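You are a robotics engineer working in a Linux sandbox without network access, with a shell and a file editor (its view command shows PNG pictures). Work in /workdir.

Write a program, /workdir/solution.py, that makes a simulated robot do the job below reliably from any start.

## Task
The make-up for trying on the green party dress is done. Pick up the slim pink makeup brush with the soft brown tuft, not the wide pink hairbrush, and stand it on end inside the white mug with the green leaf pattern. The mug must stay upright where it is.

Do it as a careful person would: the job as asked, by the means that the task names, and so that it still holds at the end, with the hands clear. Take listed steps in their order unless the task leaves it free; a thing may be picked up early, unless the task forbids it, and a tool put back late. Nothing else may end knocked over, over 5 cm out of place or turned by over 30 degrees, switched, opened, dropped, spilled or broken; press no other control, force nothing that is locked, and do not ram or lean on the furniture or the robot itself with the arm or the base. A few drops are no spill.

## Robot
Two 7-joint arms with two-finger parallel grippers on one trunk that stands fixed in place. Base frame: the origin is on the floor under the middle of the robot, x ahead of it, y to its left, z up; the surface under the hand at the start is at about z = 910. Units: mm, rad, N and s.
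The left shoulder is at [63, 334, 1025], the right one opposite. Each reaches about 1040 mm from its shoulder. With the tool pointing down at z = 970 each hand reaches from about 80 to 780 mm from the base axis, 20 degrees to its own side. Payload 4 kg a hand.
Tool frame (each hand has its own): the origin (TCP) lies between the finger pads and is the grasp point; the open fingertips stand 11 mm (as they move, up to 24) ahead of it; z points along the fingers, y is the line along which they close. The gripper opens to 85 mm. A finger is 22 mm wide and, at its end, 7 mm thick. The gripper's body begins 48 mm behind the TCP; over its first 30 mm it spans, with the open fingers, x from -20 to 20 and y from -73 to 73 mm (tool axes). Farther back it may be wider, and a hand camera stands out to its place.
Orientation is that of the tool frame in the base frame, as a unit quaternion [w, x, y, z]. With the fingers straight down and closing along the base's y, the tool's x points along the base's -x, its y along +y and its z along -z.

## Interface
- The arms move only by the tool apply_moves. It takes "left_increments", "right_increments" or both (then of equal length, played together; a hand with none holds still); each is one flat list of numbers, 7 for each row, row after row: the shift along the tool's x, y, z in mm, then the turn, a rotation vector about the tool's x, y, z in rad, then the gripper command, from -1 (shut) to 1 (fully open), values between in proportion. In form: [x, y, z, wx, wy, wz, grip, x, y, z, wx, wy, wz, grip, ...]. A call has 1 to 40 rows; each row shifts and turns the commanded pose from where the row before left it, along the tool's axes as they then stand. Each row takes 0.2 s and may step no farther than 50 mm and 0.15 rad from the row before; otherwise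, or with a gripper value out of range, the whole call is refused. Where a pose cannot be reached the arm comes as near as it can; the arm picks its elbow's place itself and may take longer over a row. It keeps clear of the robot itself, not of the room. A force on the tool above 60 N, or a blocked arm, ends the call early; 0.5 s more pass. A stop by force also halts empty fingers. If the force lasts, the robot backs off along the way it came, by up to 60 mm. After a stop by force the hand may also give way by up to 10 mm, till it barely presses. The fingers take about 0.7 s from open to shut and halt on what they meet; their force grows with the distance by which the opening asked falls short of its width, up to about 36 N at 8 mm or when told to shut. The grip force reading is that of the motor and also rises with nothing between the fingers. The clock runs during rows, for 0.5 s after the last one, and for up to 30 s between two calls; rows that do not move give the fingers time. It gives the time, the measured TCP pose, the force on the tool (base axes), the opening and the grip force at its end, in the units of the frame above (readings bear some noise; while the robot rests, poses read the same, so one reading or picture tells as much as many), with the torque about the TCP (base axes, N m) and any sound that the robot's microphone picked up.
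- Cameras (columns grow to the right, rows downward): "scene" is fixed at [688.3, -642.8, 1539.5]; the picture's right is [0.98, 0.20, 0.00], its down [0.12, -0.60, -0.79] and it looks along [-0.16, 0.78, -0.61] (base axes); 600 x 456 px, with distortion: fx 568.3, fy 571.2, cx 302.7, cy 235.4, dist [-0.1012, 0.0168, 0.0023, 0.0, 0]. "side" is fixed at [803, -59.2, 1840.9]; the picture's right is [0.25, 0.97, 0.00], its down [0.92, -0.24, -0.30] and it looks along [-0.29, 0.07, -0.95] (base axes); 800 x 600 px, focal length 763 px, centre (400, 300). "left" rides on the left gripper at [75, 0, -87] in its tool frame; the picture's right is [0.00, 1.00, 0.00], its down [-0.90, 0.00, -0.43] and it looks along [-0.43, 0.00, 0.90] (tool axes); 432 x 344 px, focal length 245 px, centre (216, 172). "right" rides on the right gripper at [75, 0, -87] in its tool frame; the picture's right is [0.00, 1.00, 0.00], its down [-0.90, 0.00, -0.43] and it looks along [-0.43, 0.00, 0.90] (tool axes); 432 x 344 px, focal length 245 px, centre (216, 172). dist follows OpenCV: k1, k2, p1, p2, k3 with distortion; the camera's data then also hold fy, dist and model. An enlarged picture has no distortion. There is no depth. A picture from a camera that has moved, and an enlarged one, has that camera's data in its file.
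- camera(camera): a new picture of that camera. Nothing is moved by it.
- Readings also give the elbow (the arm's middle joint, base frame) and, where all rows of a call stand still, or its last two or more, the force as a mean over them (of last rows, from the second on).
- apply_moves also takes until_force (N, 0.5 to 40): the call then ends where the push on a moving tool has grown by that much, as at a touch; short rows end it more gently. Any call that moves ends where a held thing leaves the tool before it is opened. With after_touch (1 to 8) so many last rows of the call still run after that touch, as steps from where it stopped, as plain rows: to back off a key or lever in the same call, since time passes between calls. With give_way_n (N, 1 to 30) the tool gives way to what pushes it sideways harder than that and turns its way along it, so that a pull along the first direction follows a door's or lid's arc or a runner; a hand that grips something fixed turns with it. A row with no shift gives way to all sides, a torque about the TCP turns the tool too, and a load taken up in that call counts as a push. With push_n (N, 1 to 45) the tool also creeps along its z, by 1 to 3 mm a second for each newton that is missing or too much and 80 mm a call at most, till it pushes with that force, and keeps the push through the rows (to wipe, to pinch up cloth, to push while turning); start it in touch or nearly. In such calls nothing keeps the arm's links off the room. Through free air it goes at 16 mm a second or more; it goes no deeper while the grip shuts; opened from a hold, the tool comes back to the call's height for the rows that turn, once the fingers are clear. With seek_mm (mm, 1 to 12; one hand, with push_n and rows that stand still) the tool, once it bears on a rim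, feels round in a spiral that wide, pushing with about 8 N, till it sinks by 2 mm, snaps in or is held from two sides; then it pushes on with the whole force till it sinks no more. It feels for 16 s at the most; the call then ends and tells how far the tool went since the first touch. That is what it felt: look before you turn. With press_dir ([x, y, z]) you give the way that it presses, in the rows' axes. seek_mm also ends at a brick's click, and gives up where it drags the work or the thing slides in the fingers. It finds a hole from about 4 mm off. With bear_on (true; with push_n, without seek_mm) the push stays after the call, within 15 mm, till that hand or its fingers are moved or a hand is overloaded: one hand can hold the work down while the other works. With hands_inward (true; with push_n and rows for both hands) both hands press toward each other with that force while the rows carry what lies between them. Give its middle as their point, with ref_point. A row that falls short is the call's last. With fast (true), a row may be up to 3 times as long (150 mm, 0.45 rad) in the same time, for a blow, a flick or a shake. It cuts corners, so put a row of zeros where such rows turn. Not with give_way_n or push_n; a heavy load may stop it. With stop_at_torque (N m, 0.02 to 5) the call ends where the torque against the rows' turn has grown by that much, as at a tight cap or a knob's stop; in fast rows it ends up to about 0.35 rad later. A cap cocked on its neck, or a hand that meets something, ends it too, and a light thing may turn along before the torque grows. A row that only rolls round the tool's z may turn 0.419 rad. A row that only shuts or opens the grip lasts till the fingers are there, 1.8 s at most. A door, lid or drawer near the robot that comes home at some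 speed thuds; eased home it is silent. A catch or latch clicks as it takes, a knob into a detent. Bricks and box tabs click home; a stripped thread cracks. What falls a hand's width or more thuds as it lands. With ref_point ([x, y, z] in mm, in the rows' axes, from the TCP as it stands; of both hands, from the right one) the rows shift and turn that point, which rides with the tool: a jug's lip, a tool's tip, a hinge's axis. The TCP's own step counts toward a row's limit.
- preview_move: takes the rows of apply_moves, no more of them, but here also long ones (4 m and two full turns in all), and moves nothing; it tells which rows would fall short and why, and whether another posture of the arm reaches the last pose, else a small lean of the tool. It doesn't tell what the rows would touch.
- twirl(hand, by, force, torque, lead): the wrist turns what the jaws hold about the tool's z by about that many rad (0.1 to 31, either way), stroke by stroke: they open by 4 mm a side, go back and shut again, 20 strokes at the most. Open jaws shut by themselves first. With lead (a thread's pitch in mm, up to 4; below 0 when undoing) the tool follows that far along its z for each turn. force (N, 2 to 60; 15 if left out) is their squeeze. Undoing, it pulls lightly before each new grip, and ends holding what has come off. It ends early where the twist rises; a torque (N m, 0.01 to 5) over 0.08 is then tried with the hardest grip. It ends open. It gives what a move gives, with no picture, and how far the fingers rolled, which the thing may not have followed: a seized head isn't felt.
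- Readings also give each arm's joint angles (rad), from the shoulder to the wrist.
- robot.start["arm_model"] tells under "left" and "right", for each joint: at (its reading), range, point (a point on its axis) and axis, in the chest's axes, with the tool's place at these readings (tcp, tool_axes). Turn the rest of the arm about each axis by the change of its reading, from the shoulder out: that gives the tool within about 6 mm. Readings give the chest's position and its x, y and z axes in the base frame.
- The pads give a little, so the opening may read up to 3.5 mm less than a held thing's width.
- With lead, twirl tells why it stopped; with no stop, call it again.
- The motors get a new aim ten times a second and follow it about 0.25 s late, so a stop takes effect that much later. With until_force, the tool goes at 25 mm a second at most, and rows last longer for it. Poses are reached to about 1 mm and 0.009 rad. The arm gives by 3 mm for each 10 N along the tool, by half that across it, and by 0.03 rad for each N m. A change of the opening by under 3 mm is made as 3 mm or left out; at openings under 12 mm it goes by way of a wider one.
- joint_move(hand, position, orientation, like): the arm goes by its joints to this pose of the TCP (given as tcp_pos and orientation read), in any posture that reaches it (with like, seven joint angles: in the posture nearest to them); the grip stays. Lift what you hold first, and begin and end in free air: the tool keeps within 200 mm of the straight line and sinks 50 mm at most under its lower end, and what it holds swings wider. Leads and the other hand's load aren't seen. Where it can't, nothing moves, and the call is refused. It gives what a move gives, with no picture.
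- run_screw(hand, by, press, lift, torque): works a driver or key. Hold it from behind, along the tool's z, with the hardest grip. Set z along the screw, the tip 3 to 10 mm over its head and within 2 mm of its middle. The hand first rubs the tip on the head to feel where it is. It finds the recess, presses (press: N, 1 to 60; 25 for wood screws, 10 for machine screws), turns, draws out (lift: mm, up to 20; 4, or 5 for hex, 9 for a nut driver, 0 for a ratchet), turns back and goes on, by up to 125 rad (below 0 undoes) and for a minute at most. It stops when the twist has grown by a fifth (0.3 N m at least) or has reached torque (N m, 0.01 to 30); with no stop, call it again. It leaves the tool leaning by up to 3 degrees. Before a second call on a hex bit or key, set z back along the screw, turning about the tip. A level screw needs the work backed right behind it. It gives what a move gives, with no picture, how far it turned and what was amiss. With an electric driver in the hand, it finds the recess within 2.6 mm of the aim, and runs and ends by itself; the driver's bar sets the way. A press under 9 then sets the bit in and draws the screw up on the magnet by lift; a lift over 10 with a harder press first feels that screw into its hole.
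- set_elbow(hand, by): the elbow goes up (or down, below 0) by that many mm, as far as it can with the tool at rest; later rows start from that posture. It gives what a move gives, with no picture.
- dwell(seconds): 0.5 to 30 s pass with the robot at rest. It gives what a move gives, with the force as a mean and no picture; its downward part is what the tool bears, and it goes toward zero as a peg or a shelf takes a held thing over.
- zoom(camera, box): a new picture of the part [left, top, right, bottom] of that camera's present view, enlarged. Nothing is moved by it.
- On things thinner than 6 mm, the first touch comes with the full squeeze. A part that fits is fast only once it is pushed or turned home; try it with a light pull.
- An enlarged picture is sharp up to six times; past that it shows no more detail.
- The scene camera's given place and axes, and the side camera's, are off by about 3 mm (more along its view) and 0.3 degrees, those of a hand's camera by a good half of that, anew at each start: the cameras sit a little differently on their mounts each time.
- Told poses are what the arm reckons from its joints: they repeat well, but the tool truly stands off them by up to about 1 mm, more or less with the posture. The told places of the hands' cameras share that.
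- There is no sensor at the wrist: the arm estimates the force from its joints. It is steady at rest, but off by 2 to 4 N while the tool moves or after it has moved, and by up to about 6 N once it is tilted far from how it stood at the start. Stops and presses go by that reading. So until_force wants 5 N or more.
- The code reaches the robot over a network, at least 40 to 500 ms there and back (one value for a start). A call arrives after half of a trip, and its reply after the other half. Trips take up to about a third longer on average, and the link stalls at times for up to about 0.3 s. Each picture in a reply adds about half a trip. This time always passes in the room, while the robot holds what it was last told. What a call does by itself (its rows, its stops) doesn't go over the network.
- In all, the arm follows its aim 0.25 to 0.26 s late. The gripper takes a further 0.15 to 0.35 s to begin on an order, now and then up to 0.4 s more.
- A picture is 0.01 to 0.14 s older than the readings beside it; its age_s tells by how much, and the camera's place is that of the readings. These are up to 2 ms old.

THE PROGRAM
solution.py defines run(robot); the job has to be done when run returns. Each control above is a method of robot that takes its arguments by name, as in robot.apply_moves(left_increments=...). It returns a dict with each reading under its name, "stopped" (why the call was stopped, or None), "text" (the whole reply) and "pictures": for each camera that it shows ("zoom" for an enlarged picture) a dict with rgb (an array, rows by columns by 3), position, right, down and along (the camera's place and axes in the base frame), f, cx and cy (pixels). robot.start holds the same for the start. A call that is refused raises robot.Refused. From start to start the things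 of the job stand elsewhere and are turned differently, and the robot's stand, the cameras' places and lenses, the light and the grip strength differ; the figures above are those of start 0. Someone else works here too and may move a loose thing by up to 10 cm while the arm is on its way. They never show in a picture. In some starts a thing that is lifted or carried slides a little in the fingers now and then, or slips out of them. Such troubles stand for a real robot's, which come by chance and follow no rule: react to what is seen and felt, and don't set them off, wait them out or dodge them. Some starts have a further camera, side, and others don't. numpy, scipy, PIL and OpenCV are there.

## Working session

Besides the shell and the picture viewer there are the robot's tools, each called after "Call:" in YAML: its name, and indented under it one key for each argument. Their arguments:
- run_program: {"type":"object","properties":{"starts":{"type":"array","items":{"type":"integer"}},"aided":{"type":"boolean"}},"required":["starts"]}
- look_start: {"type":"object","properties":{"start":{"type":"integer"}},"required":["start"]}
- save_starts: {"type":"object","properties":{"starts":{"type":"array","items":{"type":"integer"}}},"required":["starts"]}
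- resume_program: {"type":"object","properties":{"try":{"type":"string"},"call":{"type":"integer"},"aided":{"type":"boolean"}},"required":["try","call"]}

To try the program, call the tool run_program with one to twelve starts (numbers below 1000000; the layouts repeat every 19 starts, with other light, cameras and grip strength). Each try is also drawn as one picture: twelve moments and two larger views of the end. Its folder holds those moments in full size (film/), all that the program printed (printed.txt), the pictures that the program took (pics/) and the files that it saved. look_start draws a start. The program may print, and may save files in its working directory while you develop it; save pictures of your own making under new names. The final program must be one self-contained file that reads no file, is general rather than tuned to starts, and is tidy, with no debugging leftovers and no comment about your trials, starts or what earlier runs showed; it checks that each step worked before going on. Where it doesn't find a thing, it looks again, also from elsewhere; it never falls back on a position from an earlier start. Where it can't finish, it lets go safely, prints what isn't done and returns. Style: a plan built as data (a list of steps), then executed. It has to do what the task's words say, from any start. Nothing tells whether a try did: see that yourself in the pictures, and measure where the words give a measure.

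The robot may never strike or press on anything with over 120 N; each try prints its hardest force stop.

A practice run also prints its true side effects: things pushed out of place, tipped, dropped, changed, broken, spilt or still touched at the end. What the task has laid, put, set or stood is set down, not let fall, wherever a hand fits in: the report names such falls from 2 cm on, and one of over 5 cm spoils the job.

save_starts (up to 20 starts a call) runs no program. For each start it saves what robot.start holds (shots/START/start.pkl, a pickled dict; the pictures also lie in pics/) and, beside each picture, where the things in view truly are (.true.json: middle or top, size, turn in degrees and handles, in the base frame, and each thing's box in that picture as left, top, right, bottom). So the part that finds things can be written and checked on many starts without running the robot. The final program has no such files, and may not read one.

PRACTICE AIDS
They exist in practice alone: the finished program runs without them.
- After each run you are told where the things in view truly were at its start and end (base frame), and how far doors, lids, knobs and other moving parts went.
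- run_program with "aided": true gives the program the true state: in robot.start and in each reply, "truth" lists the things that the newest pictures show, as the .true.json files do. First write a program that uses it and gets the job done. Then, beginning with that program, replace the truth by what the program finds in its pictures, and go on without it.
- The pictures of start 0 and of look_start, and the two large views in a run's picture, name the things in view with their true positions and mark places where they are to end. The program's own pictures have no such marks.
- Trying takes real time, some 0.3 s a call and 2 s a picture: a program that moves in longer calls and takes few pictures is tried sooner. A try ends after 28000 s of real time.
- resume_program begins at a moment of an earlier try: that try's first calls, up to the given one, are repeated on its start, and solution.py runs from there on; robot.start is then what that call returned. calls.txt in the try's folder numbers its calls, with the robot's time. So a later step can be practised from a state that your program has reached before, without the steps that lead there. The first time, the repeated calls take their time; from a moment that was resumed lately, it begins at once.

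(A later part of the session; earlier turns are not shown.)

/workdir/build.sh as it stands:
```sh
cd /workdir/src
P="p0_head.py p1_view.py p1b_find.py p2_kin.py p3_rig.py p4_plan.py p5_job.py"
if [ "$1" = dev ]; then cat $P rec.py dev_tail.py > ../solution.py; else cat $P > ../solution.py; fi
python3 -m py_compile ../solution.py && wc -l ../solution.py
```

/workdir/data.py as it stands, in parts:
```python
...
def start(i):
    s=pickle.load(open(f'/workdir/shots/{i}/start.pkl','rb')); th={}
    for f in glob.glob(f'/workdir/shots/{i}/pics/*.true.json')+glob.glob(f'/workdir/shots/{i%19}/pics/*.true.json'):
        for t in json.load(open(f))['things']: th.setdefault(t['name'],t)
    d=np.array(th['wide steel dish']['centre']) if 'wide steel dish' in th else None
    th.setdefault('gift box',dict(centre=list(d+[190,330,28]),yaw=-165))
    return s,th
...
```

```bash
cd /workdir && cat src/p5_job.py
```

```text
# ---------------------------------------------------------------- the job's steps

# Poses from which the left hand's camera searches the counter; the right hand's are their mirror images.
LOOKOUTS = ((400, 190, 1230, np.pi, -0.35), (330, 170, 1200, np.pi, 0.05), (560, 170, 1180, np.pi, -0.4),
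            (400, 400, 1200, np.pi + 0.3, -0.25), (500, 160, 1150, np.pi, 0.0))
TURNS = np.radians(np.arange(-200, 201, 20))


class Job:
    """What is known of the room and the brush, and the steps that act on it."""

    def __init__(self, robot):
        self.rig = Rig(robot)
        self.fixed_cameras = [name for name in robot.start["pictures"] if name not in HANDS]
        self.first_views = [View(picture) for picture in robot.start["pictures"].values()]
        self.hand_views, self.others, self.rejected = [], [], set()
        self.brush = self.mug = self.mug_handle = None
        self.grasp = self.pick = self.carry = self.held = None
        self.must_shift = False

    @property
    def hand(self):
        return self.grasp.hand

    @property
    def things(self):
        """Everything that stands on the counter. The mug's handle fills a ring until it is seen."""
        if self.mug is None:
            return self.others
        if self.mug_handle is None:
            handle = Prism(self.mug, 0, (0, 0), 68, RIM_Z - 10)
        else:
            handle = Prism(self.mug + 42 * heading(self.mug_handle)[:2], self.mug_handle, (12, 0), 14, RIM_Z - 10)
        return self.others + [Prism(self.mug, 0, (0, 0), RIM_RADIUS + 3, RIM_Z), handle]

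    def close_view(self, camera, middle, half):
        corners = middle + np.array(list(product((-1, 1), repeat=3))) * half
        return self.rig.look_closer(camera, self.rig.look(camera), corners)

    def travel(self, hand, routes):
        """Take the best of these routes that the robot finds in reach."""
        route = next((route for route in routes[:8] if self.rig.reaches(hand, route.waypoints)), None)
        return route is not None and self.rig.move(hand, route.waypoints)

    def withdraw(self, hand):
        """Open an empty hand and take it up and out from among the things."""
        pose = self.rig.pose(hand)
        if pose[2] < TRAVEL_Z - 10:
            self.rig.open_to(hand, max(self.rig.width(hand), GRASP_OPENING))
            self.rig.move(hand, drawn_back(pose) if abs(pose[4]) > 0.7 else at_least(pose, pose[2] + 60))
        if self.rig.width(hand) < 80:
            self.rig.open_to(hand, 85.0)

    def go_to_lookout(self, lookout):
        goals = {"left": np.array(lookout), "right": np.array(lookout) * [1, -1, 1, -1, 1]}
        waiting = list(HANDS)
        for hand in HANDS * 2:
            if hand in waiting and self.travel(hand, free_routes(self.rig, hand, goals[hand], self.things)):
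                waiting.remove(hand)
        for hand in waiting:
            self.rig.unwind(hand, goals[hand])

    def note_mug(self, view):
        """Take the mug's place from this view; tells how far it has moved, None if it doesn't show."""
        found = leaf_mug(view)
        if found is None or found[1] < 0.45:
            return None
        moved, self.mug = length(found[0] - self.mug), found[0]
        if moved > 15:
            self.mug_handle = mug_handle([view, *map(self.rig.look, self.fixed_cameras)], self.mug)
        return moved

    def check_mug(self):
        """Look at the mug with the free hand, else with the fixed cameras; tells how far it has moved."""
        moved = self.note_mug(self.rig.look(OTHER[self.hand]))
        for camera in self.fixed_cameras:
            if moved is None:
                found = leaf_mug(view := self.rig.look(camera))
                if found is not None:
                    moved = self.note_mug(view) if length(found[0] - self.mug) > 20 else 0.0
        return moved or 0.0

    def check_hold(self):
        if "left the tool" in (self.rig.reading["stopped"] or "") or self.rig.width(self.hand) < 5:
            self.held = None
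            raise Setback("the brush left the fingers")

    def move_held(self, waypoints, stride=25.0, **options):
        arrived = self.rig.move(self.hand, waypoints, stride, 0.1, **options)
        self.check_hold()
        return arrived

    def survey(self):
        """Find the brush, the mug and what stands around them, from more places if need be."""
        for hand in HANDS:
            self.withdraw(hand)
        views, self.first_views = self.first_views or [self.rig.look(hand) for hand in HANDS], []
        brushes, mugs, self.hand_views = [], [], []
        for lookout in LOOKOUTS:
            self.go_to_lookout(lookout)
            new = [self.rig.look(camera) for camera in (*HANDS, *self.fixed_cameras)]
            self.hand_views += new[:2]
            views += new
            for view in new if brushes or mugs else views:
                brush, mug, trust = lying_brush(view), leaf_mug(view), 1.0 if view in new else 0.5
                brushes += [(trust * brush.score, brush)] if brush else []
                mugs += [(trust * mug[1] * (1.5 if view in new[:2] else 1), mug[0])] if mug else []
            if mugs:
                self.mug = max(mugs, key=lambda pair: pair[0])[1]
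                if not brushes and self.stands_in_mug(new):
                    return "check"
            if brushes and mugs:
                self.brush = max(brushes, key=lambda pair: pair[0])[1]
                self.mug_handle = mug_handle(views, self.mug)
                self.others = gift_box(views) + steel_dish(views)
                return None
        raise Setback("the makeup brush isn't to be seen" if mugs else "the mug isn't to be seen", weight=8)

    def standing_choices(self, brush):
        """Grasps from which the brush can go straight into the mug, with their routes, best first."""
        choices = []
        for grasp in STANDING_GRASPS:
            for pick in pick_routes(self.rig, grasp, brush, self.things)[:1]:
                down = pick.waypoints[-1]
                held = in_hand(brush, down)
                carries = carry_routes(self.rig.arms[grasp.hand], pick.postures[-1], down, held,
                                       standing_goals(held, self.mug, down[3] + TURNS), self.things)
                choices += [(pick.cost + carry.cost + 1.2 * (0.5 - grasp.slant), grasp, pick, carry) for carry in carries[:3]]
        return sorted(choices, key=lambda choice: choice[0])

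    def shifting_choices(self):
        """Grasps by which the brush can be moved to a more open place first, best first."""
        choices, spots = [], free_spots(self.hand_views, self.brush, self.things)[:12]
        for grasp in MOVING_GRASPS if spots else ():
            for pick in pick_routes(self.rig, grasp, self.brush, self.things)[:1]:
                down = pick.waypoints[-1]
                held = in_hand(self.brush, down)
                carries = carry_routes(self.rig.arms[grasp.hand], pick.postures[-1], down, held,
                                       laying_goals(held, spots, down), self.things)
                awkward = abs(grasp.station - 100) / 40 + abs(grasp.slant)
                choices += [(pick.cost + carry.cost + awkward, grasp, pick, carry) for carry in carries[:1]]
        return sorted(choices, key=lambda choice: choice[0])

    def choose(self):
        """Settle on a hand and a grasp, and post the other hand where its camera sees the mug."""
        for self.must_shift in (False, True):
            choices = self.shifting_choices() if self.must_shift else self.standing_choices(self.brush)
            for _, self.grasp, self.pick, self.carry in [c for c in choices if c[1] not in self.rejected][:12]:
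                swept = self.rig.arms[self.hand].balls(np.vstack([self.pick.postures, self.carry.postures]))
                if self.post_watcher(None if self.must_shift else self.carry.waypoints[1][3], swept.reshape(-1, 4)):
                    if self.rig.reaches(self.hand, np.vstack([self.pick.waypoints, self.carry.waypoints])):
                        return
                    self.rejected.add(self.grasp)
                    raise Setback("the planned way is out of reach", "choose")
        self.rejected.clear()
        raise Setback("no way to take the brush was found", weight=6)

    def post_watcher(self, holder_yaw, keep_off, avoid_here=False):
        """Take the free hand to where it sees the mug and keeps clear of the balls keep_off."""
        watcher, poses = OTHER[self.hand], watching_poses(self.mug, holder_yaw)
        self.withdraw(watcher)
        if avoid_here:
            poses = poses[length(poses[:, :3] - self.rig.pose(watcher)[:3]) > 110]
        return self.travel(watcher, free_routes(self.rig, watcher, poses, self.things, keep_off))

    def refresh_pick(self, brush):
        """Follow a small change in the brush's place; a large one calls for a new choice."""
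        if brush is None:
            raise Setback("the brush isn't where it was")
        planned, self.brush = self.pick.waypoints[-1], brush
        change = grasp_pose(brush, self.grasp) - planned
        change[3] = wrap(change[3])
        waypoints = self.pick.waypoints + change
        gap = gap_to_things(carried(hand_balls(GRASP_OPENING), between(waypoints[1:], (6, 3))), self.things).min()
        if length(change[:2]) > 25 or abs(change[3]) > 0.25 or gap < 2:
            self.rig.move(self.hand, at_least(self.rig.pose(self.hand), self.pick.waypoints[1][2]))
            raise Setback("the brush or the mug is elsewhere now", "choose")
        self.pick = self.pick._replace(waypoints=waypoints)
        return length(change[:2]) + 100 * abs(change[3])

    def approach(self):
        """Go over the brush and measure it from there, until it is seen to lie still."""
        self.rig.open_to(self.hand, GRASP_OPENING)
        if not self.rig.move(self.hand, self.pick.waypoints[:2]):
            self.rejected.add(self.grasp)
            raise Setback("the hand didn't get over the brush")
        self.check_mug()
        for _ in range(6):
            view = self.close_view(self.hand, self.brush.tip + BRUSH_END / 2 * self.brush.axis, (110, 110, 0))
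            if self.refresh_pick(lying_brush(view)) < 3:
                return
        raise Setback("the brush doesn't lie still")

    def take(self):
        """Come down around the brush, see that it is still there, and shut the fingers."""
        if not self.rig.move(self.hand, self.pick.waypoints[2], stride=25):
            self.rejected.add(self.grasp)
            raise Setback("the hand didn't get down to the brush")
        self.check_mug()
        self.refresh_pick(beside_fingers(self.rig.look(self.hand), self.brush))
        close, down = self.pick.waypoints[2:]
        self.rig.move(self.hand, close)
        self.rig.move(self.hand, down, stride=5, until_force=7)
        if self.rig.pose(self.hand)[2] > down[2] + 4:
            self.rejected.add(self.grasp)
            raise Setback("the fingers met something above the counter")
        if handle_share(self.rig.look(self.hand), self.brush) < 0.5:
            raise Setback("the brush isn't between the fingers")
        pose = self.rig.pose(self.hand)
        self.rig.open_to(self.hand, 0.0)
        if not 7 < self.rig.width(self.hand) < 29:
            raise Setback("the fingers didn't shut on the brush")
        self.held = in_hand(self.brush, pose)
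        self.rejected.clear()

    def lift(self):
        self.move_held(self.rig.pose(self.hand) + [0, 0, 35, 0, 0], stride=12)
        return "lay down" if self.must_shift else None

    def routes_held(self, goals):
        rig, hand = self.rig, self.hand
        return carry_routes(rig.arms[hand], rig.joints(hand), rig.pose(hand), self.held, goals,
                            self.things, rig.balls(OTHER[hand]))

    def carry_to_mug(self):
        """Swing the brush upright on the way to a place above the mug."""
        self.check_mug()
        planned = self.carry.waypoints[1][3] - self.carry.waypoints[0][3]
        now = self.rig.pose(self.hand)[3]
        planned = now + wrap(self.carry.waypoints[0][3] - now) + planned
        for attempt in range(2):
            routes = self.routes_held(standing_goals(self.held, self.mug, now + np.append(TURNS, planned - now)))
            routes.sort(key=lambda route: route.cost + 1.5 * abs(np.sin(route.waypoints[1][3] - planned)))
            route = next((route for route in routes[:10] if self.rig.reaches(self.hand, route.waypoints)), None)
            if route:
                self.carry = route._replace(waypoints=route.waypoints[[1, 1, 2, 3]])
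                if self.move_held(route.waypoints[:2]):
                    return
                raise Setback("the way to the mug was blocked", "carry")
            watcher = OTHER[self.hand]
            aside = np.array(LOOKOUTS[3]) * ([1, 1, 1, 1, 1] if watcher == "left" else [1, -1, 1, -1, 1])
            self.travel(watcher, free_routes(self.rig, watcher, aside, self.things))
        raise Setback("the mug is out of reach with this grasp", "lay down")

    def measure_over_mug(self):
        """Measure the mug and the brush in the hand in one picture; tells whether both showed."""
        rig = self.rig
        view = self.close_view(OTHER[self.hand], np.array([*self.mug, RIM_Z + 25]), (60, 60, 125))
        held = held_brush(view, rig.pose(self.hand)[:3], rig.frame(self.hand), self.held)
        self.held = held or self.held
        moved = self.note_mug(view)
        if (self.check_mug() if moved is None else moved) > 25:
            raise Setback("the mug is elsewhere now", "carry")
        return held is not None and moved is not None

    def aim(self):
        """Bring the tip over the mug's mouth, until a picture shows it there."""
        rig, yaw, reposted = self.rig, self.rig.pose(self.hand)[3], 0
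        for _ in range(7):
            if not self.measure_over_mug():
                reposted += 1
                if reposted > 2:
                    raise Setback("the brush's tip and the mug's rim don't both show", "lay down")
                path = between(np.vstack([rig.pose(self.hand), standing_goals(self.held, self.mug, [yaw])[0]]), (1, 3, 2))
                postures, _ = rig.arms[self.hand].follow(rig.joints(self.hand), path[None])
                self.post_watcher(yaw, rig.arms[self.hand].balls(postures[0]).reshape(-1, 4), avoid_here=True)
                continue
            goal = upright_pose(self.held, self.mug, yaw, RIM_Z + 22)
            if not 0.5 < abs(goal[4]) < 1.55 or self.lowest_tip_z(goal) > MUG_FLOOR_Z + 10:
                raise Setback("the brush has slid too far in the fingers", "lay down")
            miss = goal - rig.pose(self.hand)
            if length(miss[:2]) < 2.5 and abs(miss[2]) < 8 and abs(miss[4]) < 0.03:
                return
            if not self.move_held(rig.pose(self.hand) + [*miss[:3], wrap(miss[3]), miss[4]], stride=12):
                raise Setback("the hand didn't get over the mug", "carry")
        raise Setback("the tip doesn't settle over the mug", "carry")

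    def tip(self):
        return self.rig.pose(self.hand)[:3] + self.rig.frame(self.hand) @ self.held.tip

    def lowest_tip_z(self, pose):
        """How low the tip can go with the hand turned like this before the fingers near the rim."""
        upward = tool_frame(pose)[2]
        fingertips = FINGER_REACH * upward[2] - FINGER_HALF_WIDTH * abs(upward[0])
        return RIM_Z + 2 - fingertips + upward @ self.held.tip

    def lower(self):
        """Lower the brush until its tip rests on the mug's floor."""
        rig, top = self.rig, self.rig.pose(self.hand)
        top[:2] = upright_pose(self.held, self.mug, top[3], RIM_Z)[:2]
        start_z, lowest = self.tip()[2], max(MUG_FLOOR_Z - 8, self.lowest_tip_z(top))
        for tip_z, stride, force in ((MUG_FLOOR_Z + 14, 10, 7), (lowest, 2, 5)):
            self.move_held(top + [0, 0, tip_z - start_z, 0, 0], stride, until_force=force)
            if self.tip()[2] > MUG_FLOOR_Z + 20:
                self.move_held(top + [0, 0, 15, 0, 0], stride=15)
                raise Setback("the brush met something above the mug's floor", "aim")
        if rig.reading["stopped"]:
            self.move_held(rig.pose(self.hand) + [0, 0, 1, 0, 0])

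    def release(self):
        self.rig.open_to(self.hand, RELEASE_OPENING)
        self.held = None
        if not self.rig.move(self.hand, drawn_back(self.rig.pose(self.hand)), stride=15):
            raise Setback("the hand didn't get clear of the brush")

    def stands_in_mug(self, views):
        return any(standing_brush(view, self.mug) > 0.55 and mug_rim(view, self.mug, 12)[1] > 0.3 for view in views)

    def check(self):
        """See that the brush stands in the upright mug with the hands away."""
        self.rig.robot.dwell(seconds=1.0)
        views = (self.close_view(camera, np.array([*self.mug, RIM_Z]), (70, 70, 100)) for camera in (*HANDS, *self.fixed_cameras))
        if not self.stands_in_mug(views):
            raise Setback("the brush isn't seen to stand in the mug", weight=4)
        return "end"

    def lay_down(self):
        """Lay the held brush on bare counter, to take it anew from there."""
        rig, now = self.rig, self.rig.pose(self.hand)
        level = unit(np.sign(self.held.axis[0]) * heading(now[3]))
        spots = free_spots(self.hand_views, Brush(now[:3] - FERRULE_STATION * level, level, 1.0), self.things)
        for some in (spots[:4], spots[4:12], spots[12:60]):
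            for route in self.routes_held(laying_goals(self.held, some, now))[:6] if some else ():
                if rig.reaches(self.hand, route.waypoints):
                    down = route.waypoints[2]
                    if not self.move_held(np.vstack([route.waypoints[:2], down + [0, 0, 25, 0, 0]])):
                        raise Setback("the way down to the counter was blocked", "lay down", weight=3)
                    self.move_held(down - [0, 0, 2, 0, 0], stride=3, until_force=6)
                    rig.open_to(self.hand, GRASP_OPENING)
                    self.held = None
                    return "survey"
        raise Setback("no free place to lay the brush down", "carry", weight=4)

    def give_up(self):
        """Leave the brush on the counter and take the hands away."""
        try:
            if self.held:
                self.lay_down()
        except Setback:
            if self.held:
                self.rig.shift(self.hand, [0, 0, TABLE_Z - self.rig.pose(self.hand)[2]], stride=8, until_force=6)
        for hand in HANDS:
            self.withdraw(hand)


# A step that returns nothing is followed by the next one, otherwise by the one it names.
PLAN = [
    ("survey", Job.survey),
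    ("choose", Job.choose),
    ("approach", Job.approach),
    ("take", Job.take),
    ("lift", Job.lift),
    ("carry", Job.carry_to_mug),
    ("aim", Job.aim),
    ("lower", Job.lower),
    ("release", Job.release),
    ("check", Job.check),
    ("lay down", Job.lay_down),
]
PATIENCE = 24


def run(robot):
    job, names = Job(robot), [name for name, _ in PLAN]
    name, patience, trouble = names[0], PATIENCE, None
    while name != "end" and patience > 0:
        index = names.index(name)
        patience -= 2 * (name == "lay down")
        try:
            name = PLAN[index][1](job) or names[index + 1]
        except Setback as setback:
            trouble = f"{name}: {setback}"
            print(trouble)
            name, patience = setback.back, patience - setback.weight
        except robot.Refused as refusal:
            trouble = f"{name}: refused: {refusal}"
            print(trouble)
            name, patience = "carry" if job.held else "survey", patience - 4
    if name == "end":
        print("Done: the makeup brush stands in the leaf mug.")
    else:
        job.give_up()
        print(f"Not done: the makeup brush doesn't stand in the leaf mug ({trouble}).")
```

```bash
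cd /workdir && cat src/rec.py src/dev_tail.py data.py t_plan.py sheet.py
```

```text
import pickle as _pk, time as _tm
class _Rec:
    def __init__(s,robot):
        s._r=robot; s.start=robot.start; s.Refused=robot.Refused; s.n=0; s.truth={}; s.last=dict(robot.start); s.note('start',robot.start,{})
    def note(s,name,r,k):
        for t in r.get('truth',[]): s.truth[t['name']]=t
        if 'left_tcp_pos' in r: s.last=r
        if r.get('pictures'):
            _pk.dump(dict(pictures=r['pictures'],truth=r.get('truth'),args=k,reading={a:b for a,b in s.last.items() if a not in('pictures','truth','text')}),open(f'{s.n:03d}_{name}.pkl','wb'))
        if name=='apply_moves':
            h='left' if 'left_increments' in k else 'right'
            extra=[l for l in r['text'].split('\n') if not l.startswith(("left joints","right joints","stopped in",'left_','right_','time_s','chest'))]
            b=[(t['centre'],t['yaw'],t['tilt'],t['foot_top_z']) for t in r.get('truth',[]) if t['name']=='makeup brush']
            print(f"   #{s.n} t={r['time_s']} {h} n={len(k[h+'_increments'])//7} {r[h+'_tcp_pos']} w={r[h+'_gripper_width']} F={r[h+'_contact_force']} q={np.round(r[h+'_joint angles'],2).tolist()} stop={r['stopped']} {extra} {b or ''}")
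        if name=='preview_move' and 'fall short' in r['text']: print(f'   #{s.n} preview',r['text'][:200])
        s.n+=1
    def __getattr__(s,name):
        def f(**k):
            r=getattr(s._r,name)(**k); s.note(name,r,k); return r
        return f

_run=run
def _wrap(name,f):
    def g(job):
        t=_tm.process_time(); print('==',name); R=job.rig.robot
        try: return f(job)
        finally:
            T=R.truth; o=f'   -> cpu {_tm.process_time()-t:.1f}'
            if name in('survey','approach','take') and job.brush is not None:
                o+=f' ferrule {(job.brush.tip+116*job.brush.axis).round(1)} yaw {np.degrees(np.arctan2(job.brush.axis[1],job.brush.axis[0])):.1f}'
                if 'makeup brush' in T:
                    b=T['makeup brush']; h=heading(np.radians(b['yaw'])); e=job.brush.tip+86.5*job.brush.axis-b['centre']; o+=f" err along {e@h:.1f} side {e@np.cross(UP,h):.1f} true yaw {b['yaw']}"
            if name in('survey','aim') and job.mug is not None:
                o+=f' mug {job.mug.round(1)}'
                if 'leaf mug' in T: o+=f" err {(job.mug-T['leaf mug']['top'][:2]).round(1)}"
            if name=='survey': o+=f" handle {job.mug_handle and round(np.degrees(job.mug_handle))} others {[(p.centre.tolist(),round(np.degrees(p.yaw)),p.rounding) for p in job.others]}"
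            if name=='choose' and job.grasp: o+=f' {job.grasp} shift={job.must_shift} costs {job.pick.cost:.2f} {job.carry.cost:.2f} lift {job.carry.waypoints[0][2]:.0f} stage {job.carry.waypoints[1].round(2)}'
            if name in('take','aim','lower') and job.held: o+=f' held {job.held.tip.round(1)} {np.degrees(np.arctan2(job.held.axis[0],-job.held.axis[2])):.1f} tip {job.tip().round(1)}'
            print(o)
    return g
PLAN=[(n,_wrap(n,f)) for n,f in PLAN]
def run(robot):
    _run(_Rec(robot))
import pickle,json,glob,numpy as np,os
def load(*parts):
    g={}
    exec(''.join(open(f'/workdir/src/{p}').read() for p in parts),g); return g
def start(i):
    s=pickle.load(open(f'/workdir/shots/{i}/start.pkl','rb')); th={}
    for f in glob.glob(f'/workdir/shots/{i}/pics/*.true.json')+glob.glob(f'/workdir/shots/{i%19}/pics/*.true.json'):
        for t in json.load(open(f))['things']: th.setdefault(t['name'],t)
    d=np.array(th['wide steel dish']['centre']) if 'wide steel dish' in th else None
    th.setdefault('gift box',dict(centre=list(d+[190,330,28]),yaw=-165))
    return s,th
def true_brush(th):
    b=th['makeup brush']; y=np.radians(b['yaw']); ax=np.array([np.cos(y),np.sin(y),0.063])
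    return np.array([*b['centre'][:2],921.])-86.5*ax,ax
from data import *
import time,sys
g=load('p0_head.py','p1_view.py','p1b_find.py','p2_kin.py','p3_rig.py','p4_plan.py','p5_job.py');globals().update(g)
class Fake:
    class Refused(Exception): pass
    def __init__(s,st): s.start=st
def job_for(i,brush=None,mug=None,mh=None):
    s,th=start(i); tip,ax=true_brush(th); j=Job(Fake(s))
    j.brush=brush or Brush(tip,unit(ax),1); j.mug=np.array(th['leaf mug']['top'][:2]) if mug is None else mug; j.mug_handle=np.radians(th['leaf mug']['yaw']) if mh is None else mh
    c=np.array(th['gift box']['centre'][:2])
    j.others=[Prism(c,np.radians(15),(70,70),3,BOX_TOP),Prism(c,0,(0,0),48,BOW_TOP),Prism(np.array(th['wide steel dish']['centre'][:2]),0,(0,0),150,DISH_TOP)]
    j.hand_views=j.first_views
    for h,sg in(('left',1),('right',-1)):
        p=with_windings(np.array(LOOKOUTS[0])*[1,sg,1,sg,1],j.rig.pose(h))[0]
        q,_=j.rig.arms[h].follow(j.rig.joints(h),j.rig.legs(h,p,30,.1)[None])
        j.rig.reading=dict(j.rig.reading); j.rig.reading[h+'_joint angles']=q[0,-1]; j.rig.reading[h+'_tcp_pos']=p[:3]; j.rig.reading[h+'_orientation']=np.roll(Rotation.from_matrix(tool_frame(p)).as_quat(),1)
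    return j,th
def plan(j):
    for shift in(False,True):
        ch=j.shifting_choices() if shift else j.standing_choices(j.brush)
        for k,(c,gr,pk,ca) in enumerate(ch[:12]):
            sw=j.rig.arms[gr.hand].balls(np.vstack([pk.postures,ca.postures])).reshape(-1,4)
            w=free_routes(j.rig,OTHER[gr.hand],watching_poses(j.mug,None if shift else ca.waypoints[1][3]),j.things,sw)
            if w: return f'shift={shift} n={len(ch)} k={k} {tuple(gr)} cost {c:.2f} pick {pk.cost:.2f} carry {ca.cost:.2f} lift {ca.waypoints[0][2]:.0f} turn {np.degrees(ca.waypoints[1][3]-ca.waypoints[0][3]):.0f} watch n={len(w)} {w[0].cost:.2f} {w[0].waypoints[-1].round(1).tolist()}'
    return 'NONE'
if __name__=='__main__':
  for i in range(19):
    j,th=job_for(i); t=time.time(); print(i,plan(j),f'{time.time()-t:.1f}s')
import sys,pickle,glob,cv2,numpy as np
d=sys.argv[1]; ims=[]
for n in sys.argv[2:]:
    f=glob.glob(f'{d}/{int(n):03d}_*.pkl')[0]; r=pickle.load(open(f,'rb'))
    for c,p in r['pictures'].items():
        im=cv2.resize(p['rgb'][...,::-1],(432,344),interpolation=cv2.INTER_AREA); cv2.putText(im,f'{n} {c}',(5,20),0,.6,(0,255,255),2); ims.append(im)
cols=min(4,len(ims))
while len(ims)%cols: ims.append(np.zeros_like(ims[0]))
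cv2.imwrite('/workdir/v.png',np.vstack([np.hstack(ims[i:i+cols]) for i in range(0,len(ims),cols)]))
```

```bash
cd /workdir && nproc && python3 t_plan.py && python3 - <<'E'
from data import *
for i in range(19):
    s,th=start(i); b=th['makeup brush']; m=th['leaf mug']
    print(i,b['centre'][:2],b['yaw'],m['top'][:2],m['yaw'],th['gift box']['centre'][:2],th['gift box']['yaw'],th['wide steel dish']['centre'][:2])
print(list(th))
E
```

```text
2
0 NONE 1.6s
1 shift=False n=47 k=3 ('left', 116.0, -1, 0.33) cost 2.35 pick 0.33 carry 1.82 lift 1060 turn 100 watch n=13 0.35 [227.4, -220.9, 1244.0, -2.6, -0.7] 2.0s
2 shift=False n=28 k=0 ('left', 116.0, -1, 0.5) cost 2.00 pick 0.18 carry 1.82 lift 1010 turn 100 watch n=14 1.29 [390.3, -313.9, 1169.1, 1.0, 1.3] 1.3s
3 shift=False n=45 k=0 ('right', 116.0, 1, 0.33) cost 2.76 pick 0.53 carry 2.03 lift 1010 turn 120 watch n=8 1.33 [475.5, 236.8, 1169.1, 5.0, 1.3] 1.6s
4 shift=False n=44 k=0 ('left', 116.0, -1, 0.33) cost 2.45 pick 0.35 carry 1.90 lift 1010 turn 100 watch n=20 0.37 [191.0, -153.8, 1244.0, 3.4, -0.7] 1.7s
5 shift=False n=12 k=0 ('right', 116.0, 1, 0.0) cost 4.07 pick 1.52 carry 1.94 lift 1010 turn -40 watch n=1 2.37 [434.0, 119.3, 1169.1, 4.7, 1.3] 0.5s
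6 shift=False n=22 k=0 ('left', 116.0, 1, 0.5) cost 3.08 pick 0.89 carry 2.19 lift 1010 turn 120 watch n=22 0.47 [188.0, -66.8, 1244.0, 3.4, -0.7] 1.1s
7 shift=False n=33 k=0 ('left', 116.0, 1, 0.5) cost 2.20 pick 0.41 carry 1.79 lift 1010 turn -120 watch n=5 2.38 [261.1, -394.6, 1244.0, -2.1, -0.7] 1.4s
8 shift=False n=33 k=0 ('left', 116.0, -1, 0.33) cost 3.54 pick 1.23 carry 2.11 lift 1010 turn 40 watch n=16 0.17 [196.0, -100.8, 1244.0, -2.9, -0.7] 1.5s
9 shift=False n=24 k=0 ('left', 116.0, 1, 0.0) cost 2.19 pick 0.16 carry 1.44 lift 1060 turn 20 watch n=2 2.76 [303.3, -261.9, 1169.1, 1.0, 1.3] 1.2s
10 shift=False n=24 k=0 ('left', 116.0, 1, 0.33) cost 2.33 pick 0.29 carry 1.84 lift 1010 turn -20 watch n=9 1.79 [348.3, -291.7, 1211.6, 1.0, 1.2] 1.1s
11 NONE 7.7s
12 shift=False n=30 k=6 ('left', 116.0, 1, 0.0) cost 3.60 pick 0.75 carry 2.25 lift 1060 turn 40 watch n=1 3.30 [292.7, -336.3, 1169.1, -5.5, 1.3] 1.6s
13 shift=False n=22 k=0 ('left', 116.0, 1, 0.5) cost 3.09 pick 0.69 carry 2.40 lift 1010 turn -180 watch n=22 0.82 [157.7, -422.3, 1169.1, -5.5, 1.3] 1.1s
14 shift=False n=39 k=0 ('left', 116.0, -1, 0.33) cost 2.32 pick 0.40 carry 1.72 lift 1010 turn 100 watch n=3 2.03 [371.0, -269.4, 1111.0, 2.1, 1.3] 1.5s
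15 shift=True n=52 k=0 ('left', 116.0, 1, 0.0) cost 1.26 pick 0.30 carry 0.56 lift 1010 turn 0 watch n=2 1.25 [513.7, -160.2, 1205.4, 3.4, -0.5] 7.5s
16 shift=False n=42 k=0 ('right', 116.0, 1, 0.33) cost 2.56 pick 0.59 carry 1.77 lift 1060 turn 40 watch n=14 1.57 [291.3, 292.9, 1169.1, 5.2, 1.3] 1.7s
17 shift=False n=38 k=0 ('left', 116.0, 1, 0.15) cost 2.62 pick 0.42 carry 1.78 lift 1010 turn -100 watch n=3 2.25 [487.3, -210.9, 1169.1, 1.0, 1.3] 1.8s
18 shift=False n=36 k=0 ('left', 116.0, -1, 0.33) cost 1.97 pick 0.37 carry 1.39 lift 1060 turn -20 watch n=16 0.82 [46.7, -40.0, 1169.1, -6.3, 1.3] 1.5s
0 [774.0, 104.0] -24.0 [582.0, -147.0] -15.0 [np.float64(800.0), np.float64(-40.0)] -165 [610.0, -370.0]
1 [349.0, 40.0] 168.0 [404.0, -119.0] 32.0 [750.0, 10.0] -165.0 [560.0, -320.0]
2 [522.0, 120.0] -160.0 [515.0, -98.0] -3.0 [np.float64(800.0), np.float64(10.0)] -165 [610.0, -320.0]
3 [369.0, -67.0] -112.0 [540.0, -4.0] 63.0 [700.0, 10.0] -165.0 [510.0, -320.0]
4 [431.0, 113.0] 165.0 [388.0, -101.0] 163.0 [750.0, 10.0] -165.0 [560.0, -320.0]
5 [306.0, -55.0] -4.0 [434.0, -130.0] 169.0 [700.0, 10.0] -165.0 [510.0, -320.0]
6 [592.0, 97.0] 159.0 [385.0, -14.0] -113.0 [800.0, 10.0] -165.0 [610.0, -320.0]
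7 [359.0, 36.0] 82.0 [363.0, -218.0] -165.0 [750.0, 10.0] -165.0 [560.0, -320.0]
8 [603.0, 11.0] -158.0 [393.0, -48.0] 121.0 [np.float64(800.0), np.float64(-40.0)] -165 [610.0, -370.0]
9 [334.0, 219.0] -5.0 [428.0, -46.0] 58.0 [700.0, 60.0] -165.0 [510.0, -270.0]
10 [437.0, 178.0] 3.0 [459.0, -100.0] 157.0 [np.float64(750.0), np.float64(10.0)] -165 [560.0, -320.0]
11 [408.0, 56.0] 85.0 [319.0, -353.0] 177.0 [700.0, -40.0] -165.0 [510.0, -370.0]
12 [404.0, -9.0] -36.0 [469.0, -160.0] 42.0 [700.0, -40.0] -165.0 [510.0, -370.0]
13 [505.0, 36.0] 125.0 [334.0, -246.0] 126.0 [800.0, 10.0] -165.0 [610.0, -320.0]
14 [370.0, 43.0] 158.0 [287.0, -124.0] 104.0 [np.float64(750.0), np.float64(60.0)] -165 [560.0, -270.0]
15 [318.0, 32.0] -21.0 [604.0, -136.0] 75.0 [750.0, -40.0] -165.0 [560.0, -370.0]
16 [362.0, -45.0] -23.0 [416.0, 77.0] -24.0 [700.0, 60.0] -165.0 [510.0, -270.0]
17 [327.0, 119.0] 109.0 [612.0, 5.0] -57.0 [800.0, 10.0] -165.0 [610.0, -320.0]
18 [423.0, 120.0] -109.0 [296.0, -40.0] -119.0 [np.float64(750.0), np.float64(10.0)] -165 [560.0, -320.0]
['makeup brush', 'leaf mug', 'leaf-pattern mug', 'delivery note', 'wide steel dish', 'gift box']
```

View /workdir/start0/pics/000_scene.png

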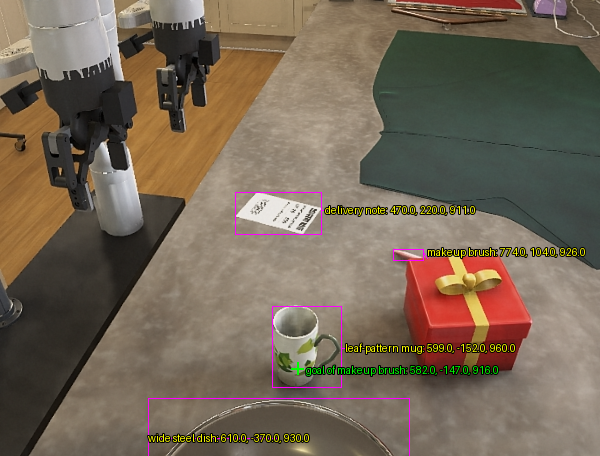

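View /workdir/start0/pics/000_side.png

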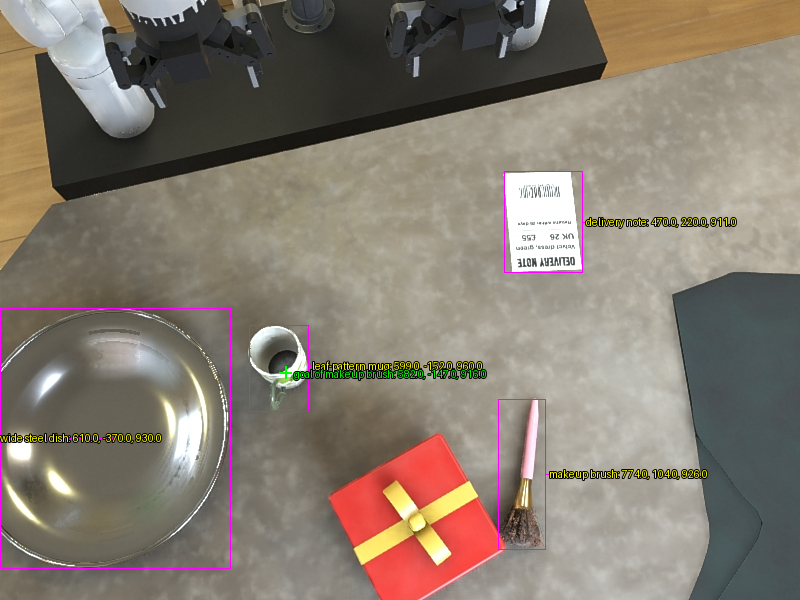

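```bash
cd /workdir && python3 - <<'E'
s=open('src/rec.py').read()
s=s.replace("class _Rec:","_pr=print\ndef _log(*a):\n    with open('dev.txt','a') as f: _pr(*a,file=f)\ndef print(*a):\n    _pr(*a); _log('!!',*a)\nclass _Rec:")
s=s.replace('print(f"   #','_log(f"   #').replace("print(f'   #","_log(f'   #")
open('src/rec.py','w').write(s)
s=open('src/dev_tail.py').read()
s=s.replace("print(","_log(")
open('src/dev_tail.py','w').write(s)
E
sh build.sh dev
```

```text
1174 ../solution.py
```

Call:
run_program:
  starts: [1,4,18]
  aided: true

```text
start 1: the program ran to its end; ended at 249 s after 172 calls; force stops 0; side effects: none; picture: runs/007_start1/film.png
truly, at the start (base frame, mm): makeup brush middle [349.0, 40.0, 926.0], turned 168.0 degrees; leaf mug top [404.0, -119.0, 916.0], turned 32.0 degrees; delivery note middle [420.0, 270.0, 911.0], its own corners [[361.0, 328.0, 910.0], [342.0, 240.0, 910.0], [479.0, 211.0, 910.0], [498.0, 299.0, 910.0]], 100% lying open; leaf-pattern mug middle [419.0, -110.0, 960.0], turned 32.0 degrees; gift box lid middle [750.0, 10.0, 1007.0], turned -165.0 degrees; cutlery chest top drawer middle [441.0, 52.0, 770.0], slid to 0.0 (shut 0.0, open 400.0); gift box middle [750.0, 10.0, 958.0], turned -165.0 degrees; wide steel dish middle [560.0, -320.0, 930.0], turned 180.0 degrees
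truly, at the end (base frame, mm): makeup brush middle [407.0, -133.0, 997.0], turned -90.0 degrees; leaf mug top [404.0, -119.0, 916.0], turned 32.0 degrees; leaf-pattern mug middle [419.0, -110.0, 960.0], turned 32.0 degrees; cutlery chest top drawer middle [441.0, 52.0, 770.0], slid to 0.0 (shut 0.0, open 400.0); delivery note middle [420.0, 270.0, 911.0], its own corners [[361.0, 328.0, 910.0], [342.0, 240.0, 910.0], [479.0, 211.0, 910.0], [498.0, 299.0, 910.0]], 100% lying open; wide steel dish middle [560.0, -320.0, 930.0], turned 180.0 degrees; gift box lid middle [750.0, 10.0, 1007.0], turned -165.0 degrees; gift box middle [750.0, 10.0, 958.0], turned -165.0 degrees
truly, parts that move: cutlery chest top drawer slides from 0 (shut) to 400 (open) mm: 0 at the start, 0 to 0 on the way, 0 at the end; cutlery chest middle drawer slides from 0 (shut) to 400 (open) mm: 0 at the start, 0 to 0 on the way, 0 at the end
take: the hand didn't get down to the brush
take: the brush isn't where it was
take: the hand didn't get down to the brush
take: the hand didn't get down to the brush
the left hand stays where it is
lift: the brush left the fingers
Done: the makeup brush stands in the leaf mug.

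start 4: the program ran to its end; ended at 106 s after 84 calls; force stops 0; side effects: none; picture: runs/007_start4/film.png
truly, at the start (base frame, mm): makeup brush middle [431.0, 113.0, 926.0], turned 165.0 degrees; leaf mug top [388.0, -101.0, 916.0], turned 163.0 degrees; leaf-pattern mug middle [371.0, -96.0, 960.0], turned 163.0 degrees; delivery note middle [420.0, 270.0, 911.0], its own corners [[361.0, 328.0, 910.0], [342.0, 240.0, 910.0], [479.0, 211.0, 910.0], [498.0, 299.0, 910.0]], 100% lying open; wide steel dish middle [560.0, -320.0, 930.0], turned 180.0 degrees; gift box lid middle [750.0, 10.0, 1007.0], turned -165.0 degrees; cutlery chest top drawer middle [441.0, 52.0, 770.0], slid to 0.0 (shut 0.0, open 400.0); gift box middle [750.0, 10.0, 958.0], turned -165.0 degrees
truly, at the end (base frame, mm): makeup brush middle [388.0, -109.0, 1000.0], turned -96.0 degrees; leaf mug top [388.0, -101.0, 916.0], turned 163.0 degrees; leaf-pattern mug middle [371.0, -96.0, 960.0], turned 163.0 degrees; cutlery chest top drawer middle [441.0, 52.0, 770.0], slid to 0.0 (shut 0.0, open 400.0); delivery note middle [420.0, 270.0, 911.0], its own corners [[361.0, 328.0, 910.0], [342.0, 240.0, 910.0], [479.0, 211.0, 910.0], [498.0, 299.0, 910.0]], 100% lying open; gift box lid middle [750.0, 10.0, 1007.0], turned -165.0 degrees; gift box middle [750.0, 10.0, 958.0], turned -165.0 degrees; wide steel dish middle [560.0, -320.0, 930.0], turned 180.0 degrees
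truly, parts that move: cutlery chest top drawer slides from 0 (shut) to 400 (open) mm: 0 at the start, 0 to 0 on the way, 0 at the end; cutlery chest middle drawer slides from 0 (shut) to 400 (open) mm: 0 at the start, 0 to 0 on the way, 0 at the end
take: the hand didn't get down to the brush
Done: the makeup brush stands in the leaf mug.

start 18: the program ran to its end; ended at 56 s after 49 calls; force stops 0; side effects: none; picture: runs/007_start18/film.png
truly, at the start (base frame, mm): makeup brush middle [423.0, 120.0, 926.0], turned -109.0 degrees; leaf mug top [296.0, -40.0, 916.0], turned -119.0 degrees; leaf-pattern mug middle [287.0, -56.0, 960.0], turned -119.0 degrees; delivery note middle [420.0, 270.0, 911.0], its own corners [[361.0, 328.0, 910.0], [342.0, 240.0, 910.0], [479.0, 211.0, 910.0], [498.0, 299.0, 910.0]], 100% lying open; wide steel dish middle [560.0, -320.0, 930.0], turned 180.0 degrees
truly, at the end (base frame, mm): makeup brush middle [292.0, -47.0, 1000.0], turned -116.0 degrees; leaf mug top [296.0, -40.0, 916.0], turned -118.0 degrees; leaf-pattern mug middle [287.0, -56.0, 960.0], turned -118.0 degrees; delivery note middle [420.0, 270.0, 911.0], its own corners [[361.0, 328.0, 910.0], [342.0, 240.0, 910.0], [479.0, 211.0, 910.0], [498.0, 299.0, 910.0]], 100% lying open; wide steel dish middle [560.0, -320.0, 930.0], turned 180.0 degrees; cutlery chest top drawer middle [441.0, 52.0, 770.0], slid to 0.0 (shut 0.0, open 400.0); gift box lid middle [750.0, 10.0, 1007.0], turned -165.0 degrees; gift box middle [750.0, 10.0, 958.0], turned -165.0 degrees
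truly, parts that move: cutlery chest top drawer slides from 0 (shut) to 400 (open) mm: 0 at the start, 0 to 0 on the way, 0 at the end; cutlery chest middle drawer slides from 0 (shut) to 400 (open) mm: 0 at the start, 0 to 0 on the way, 0 at the end
Done: the makeup brush stands in the leaf mug.
```

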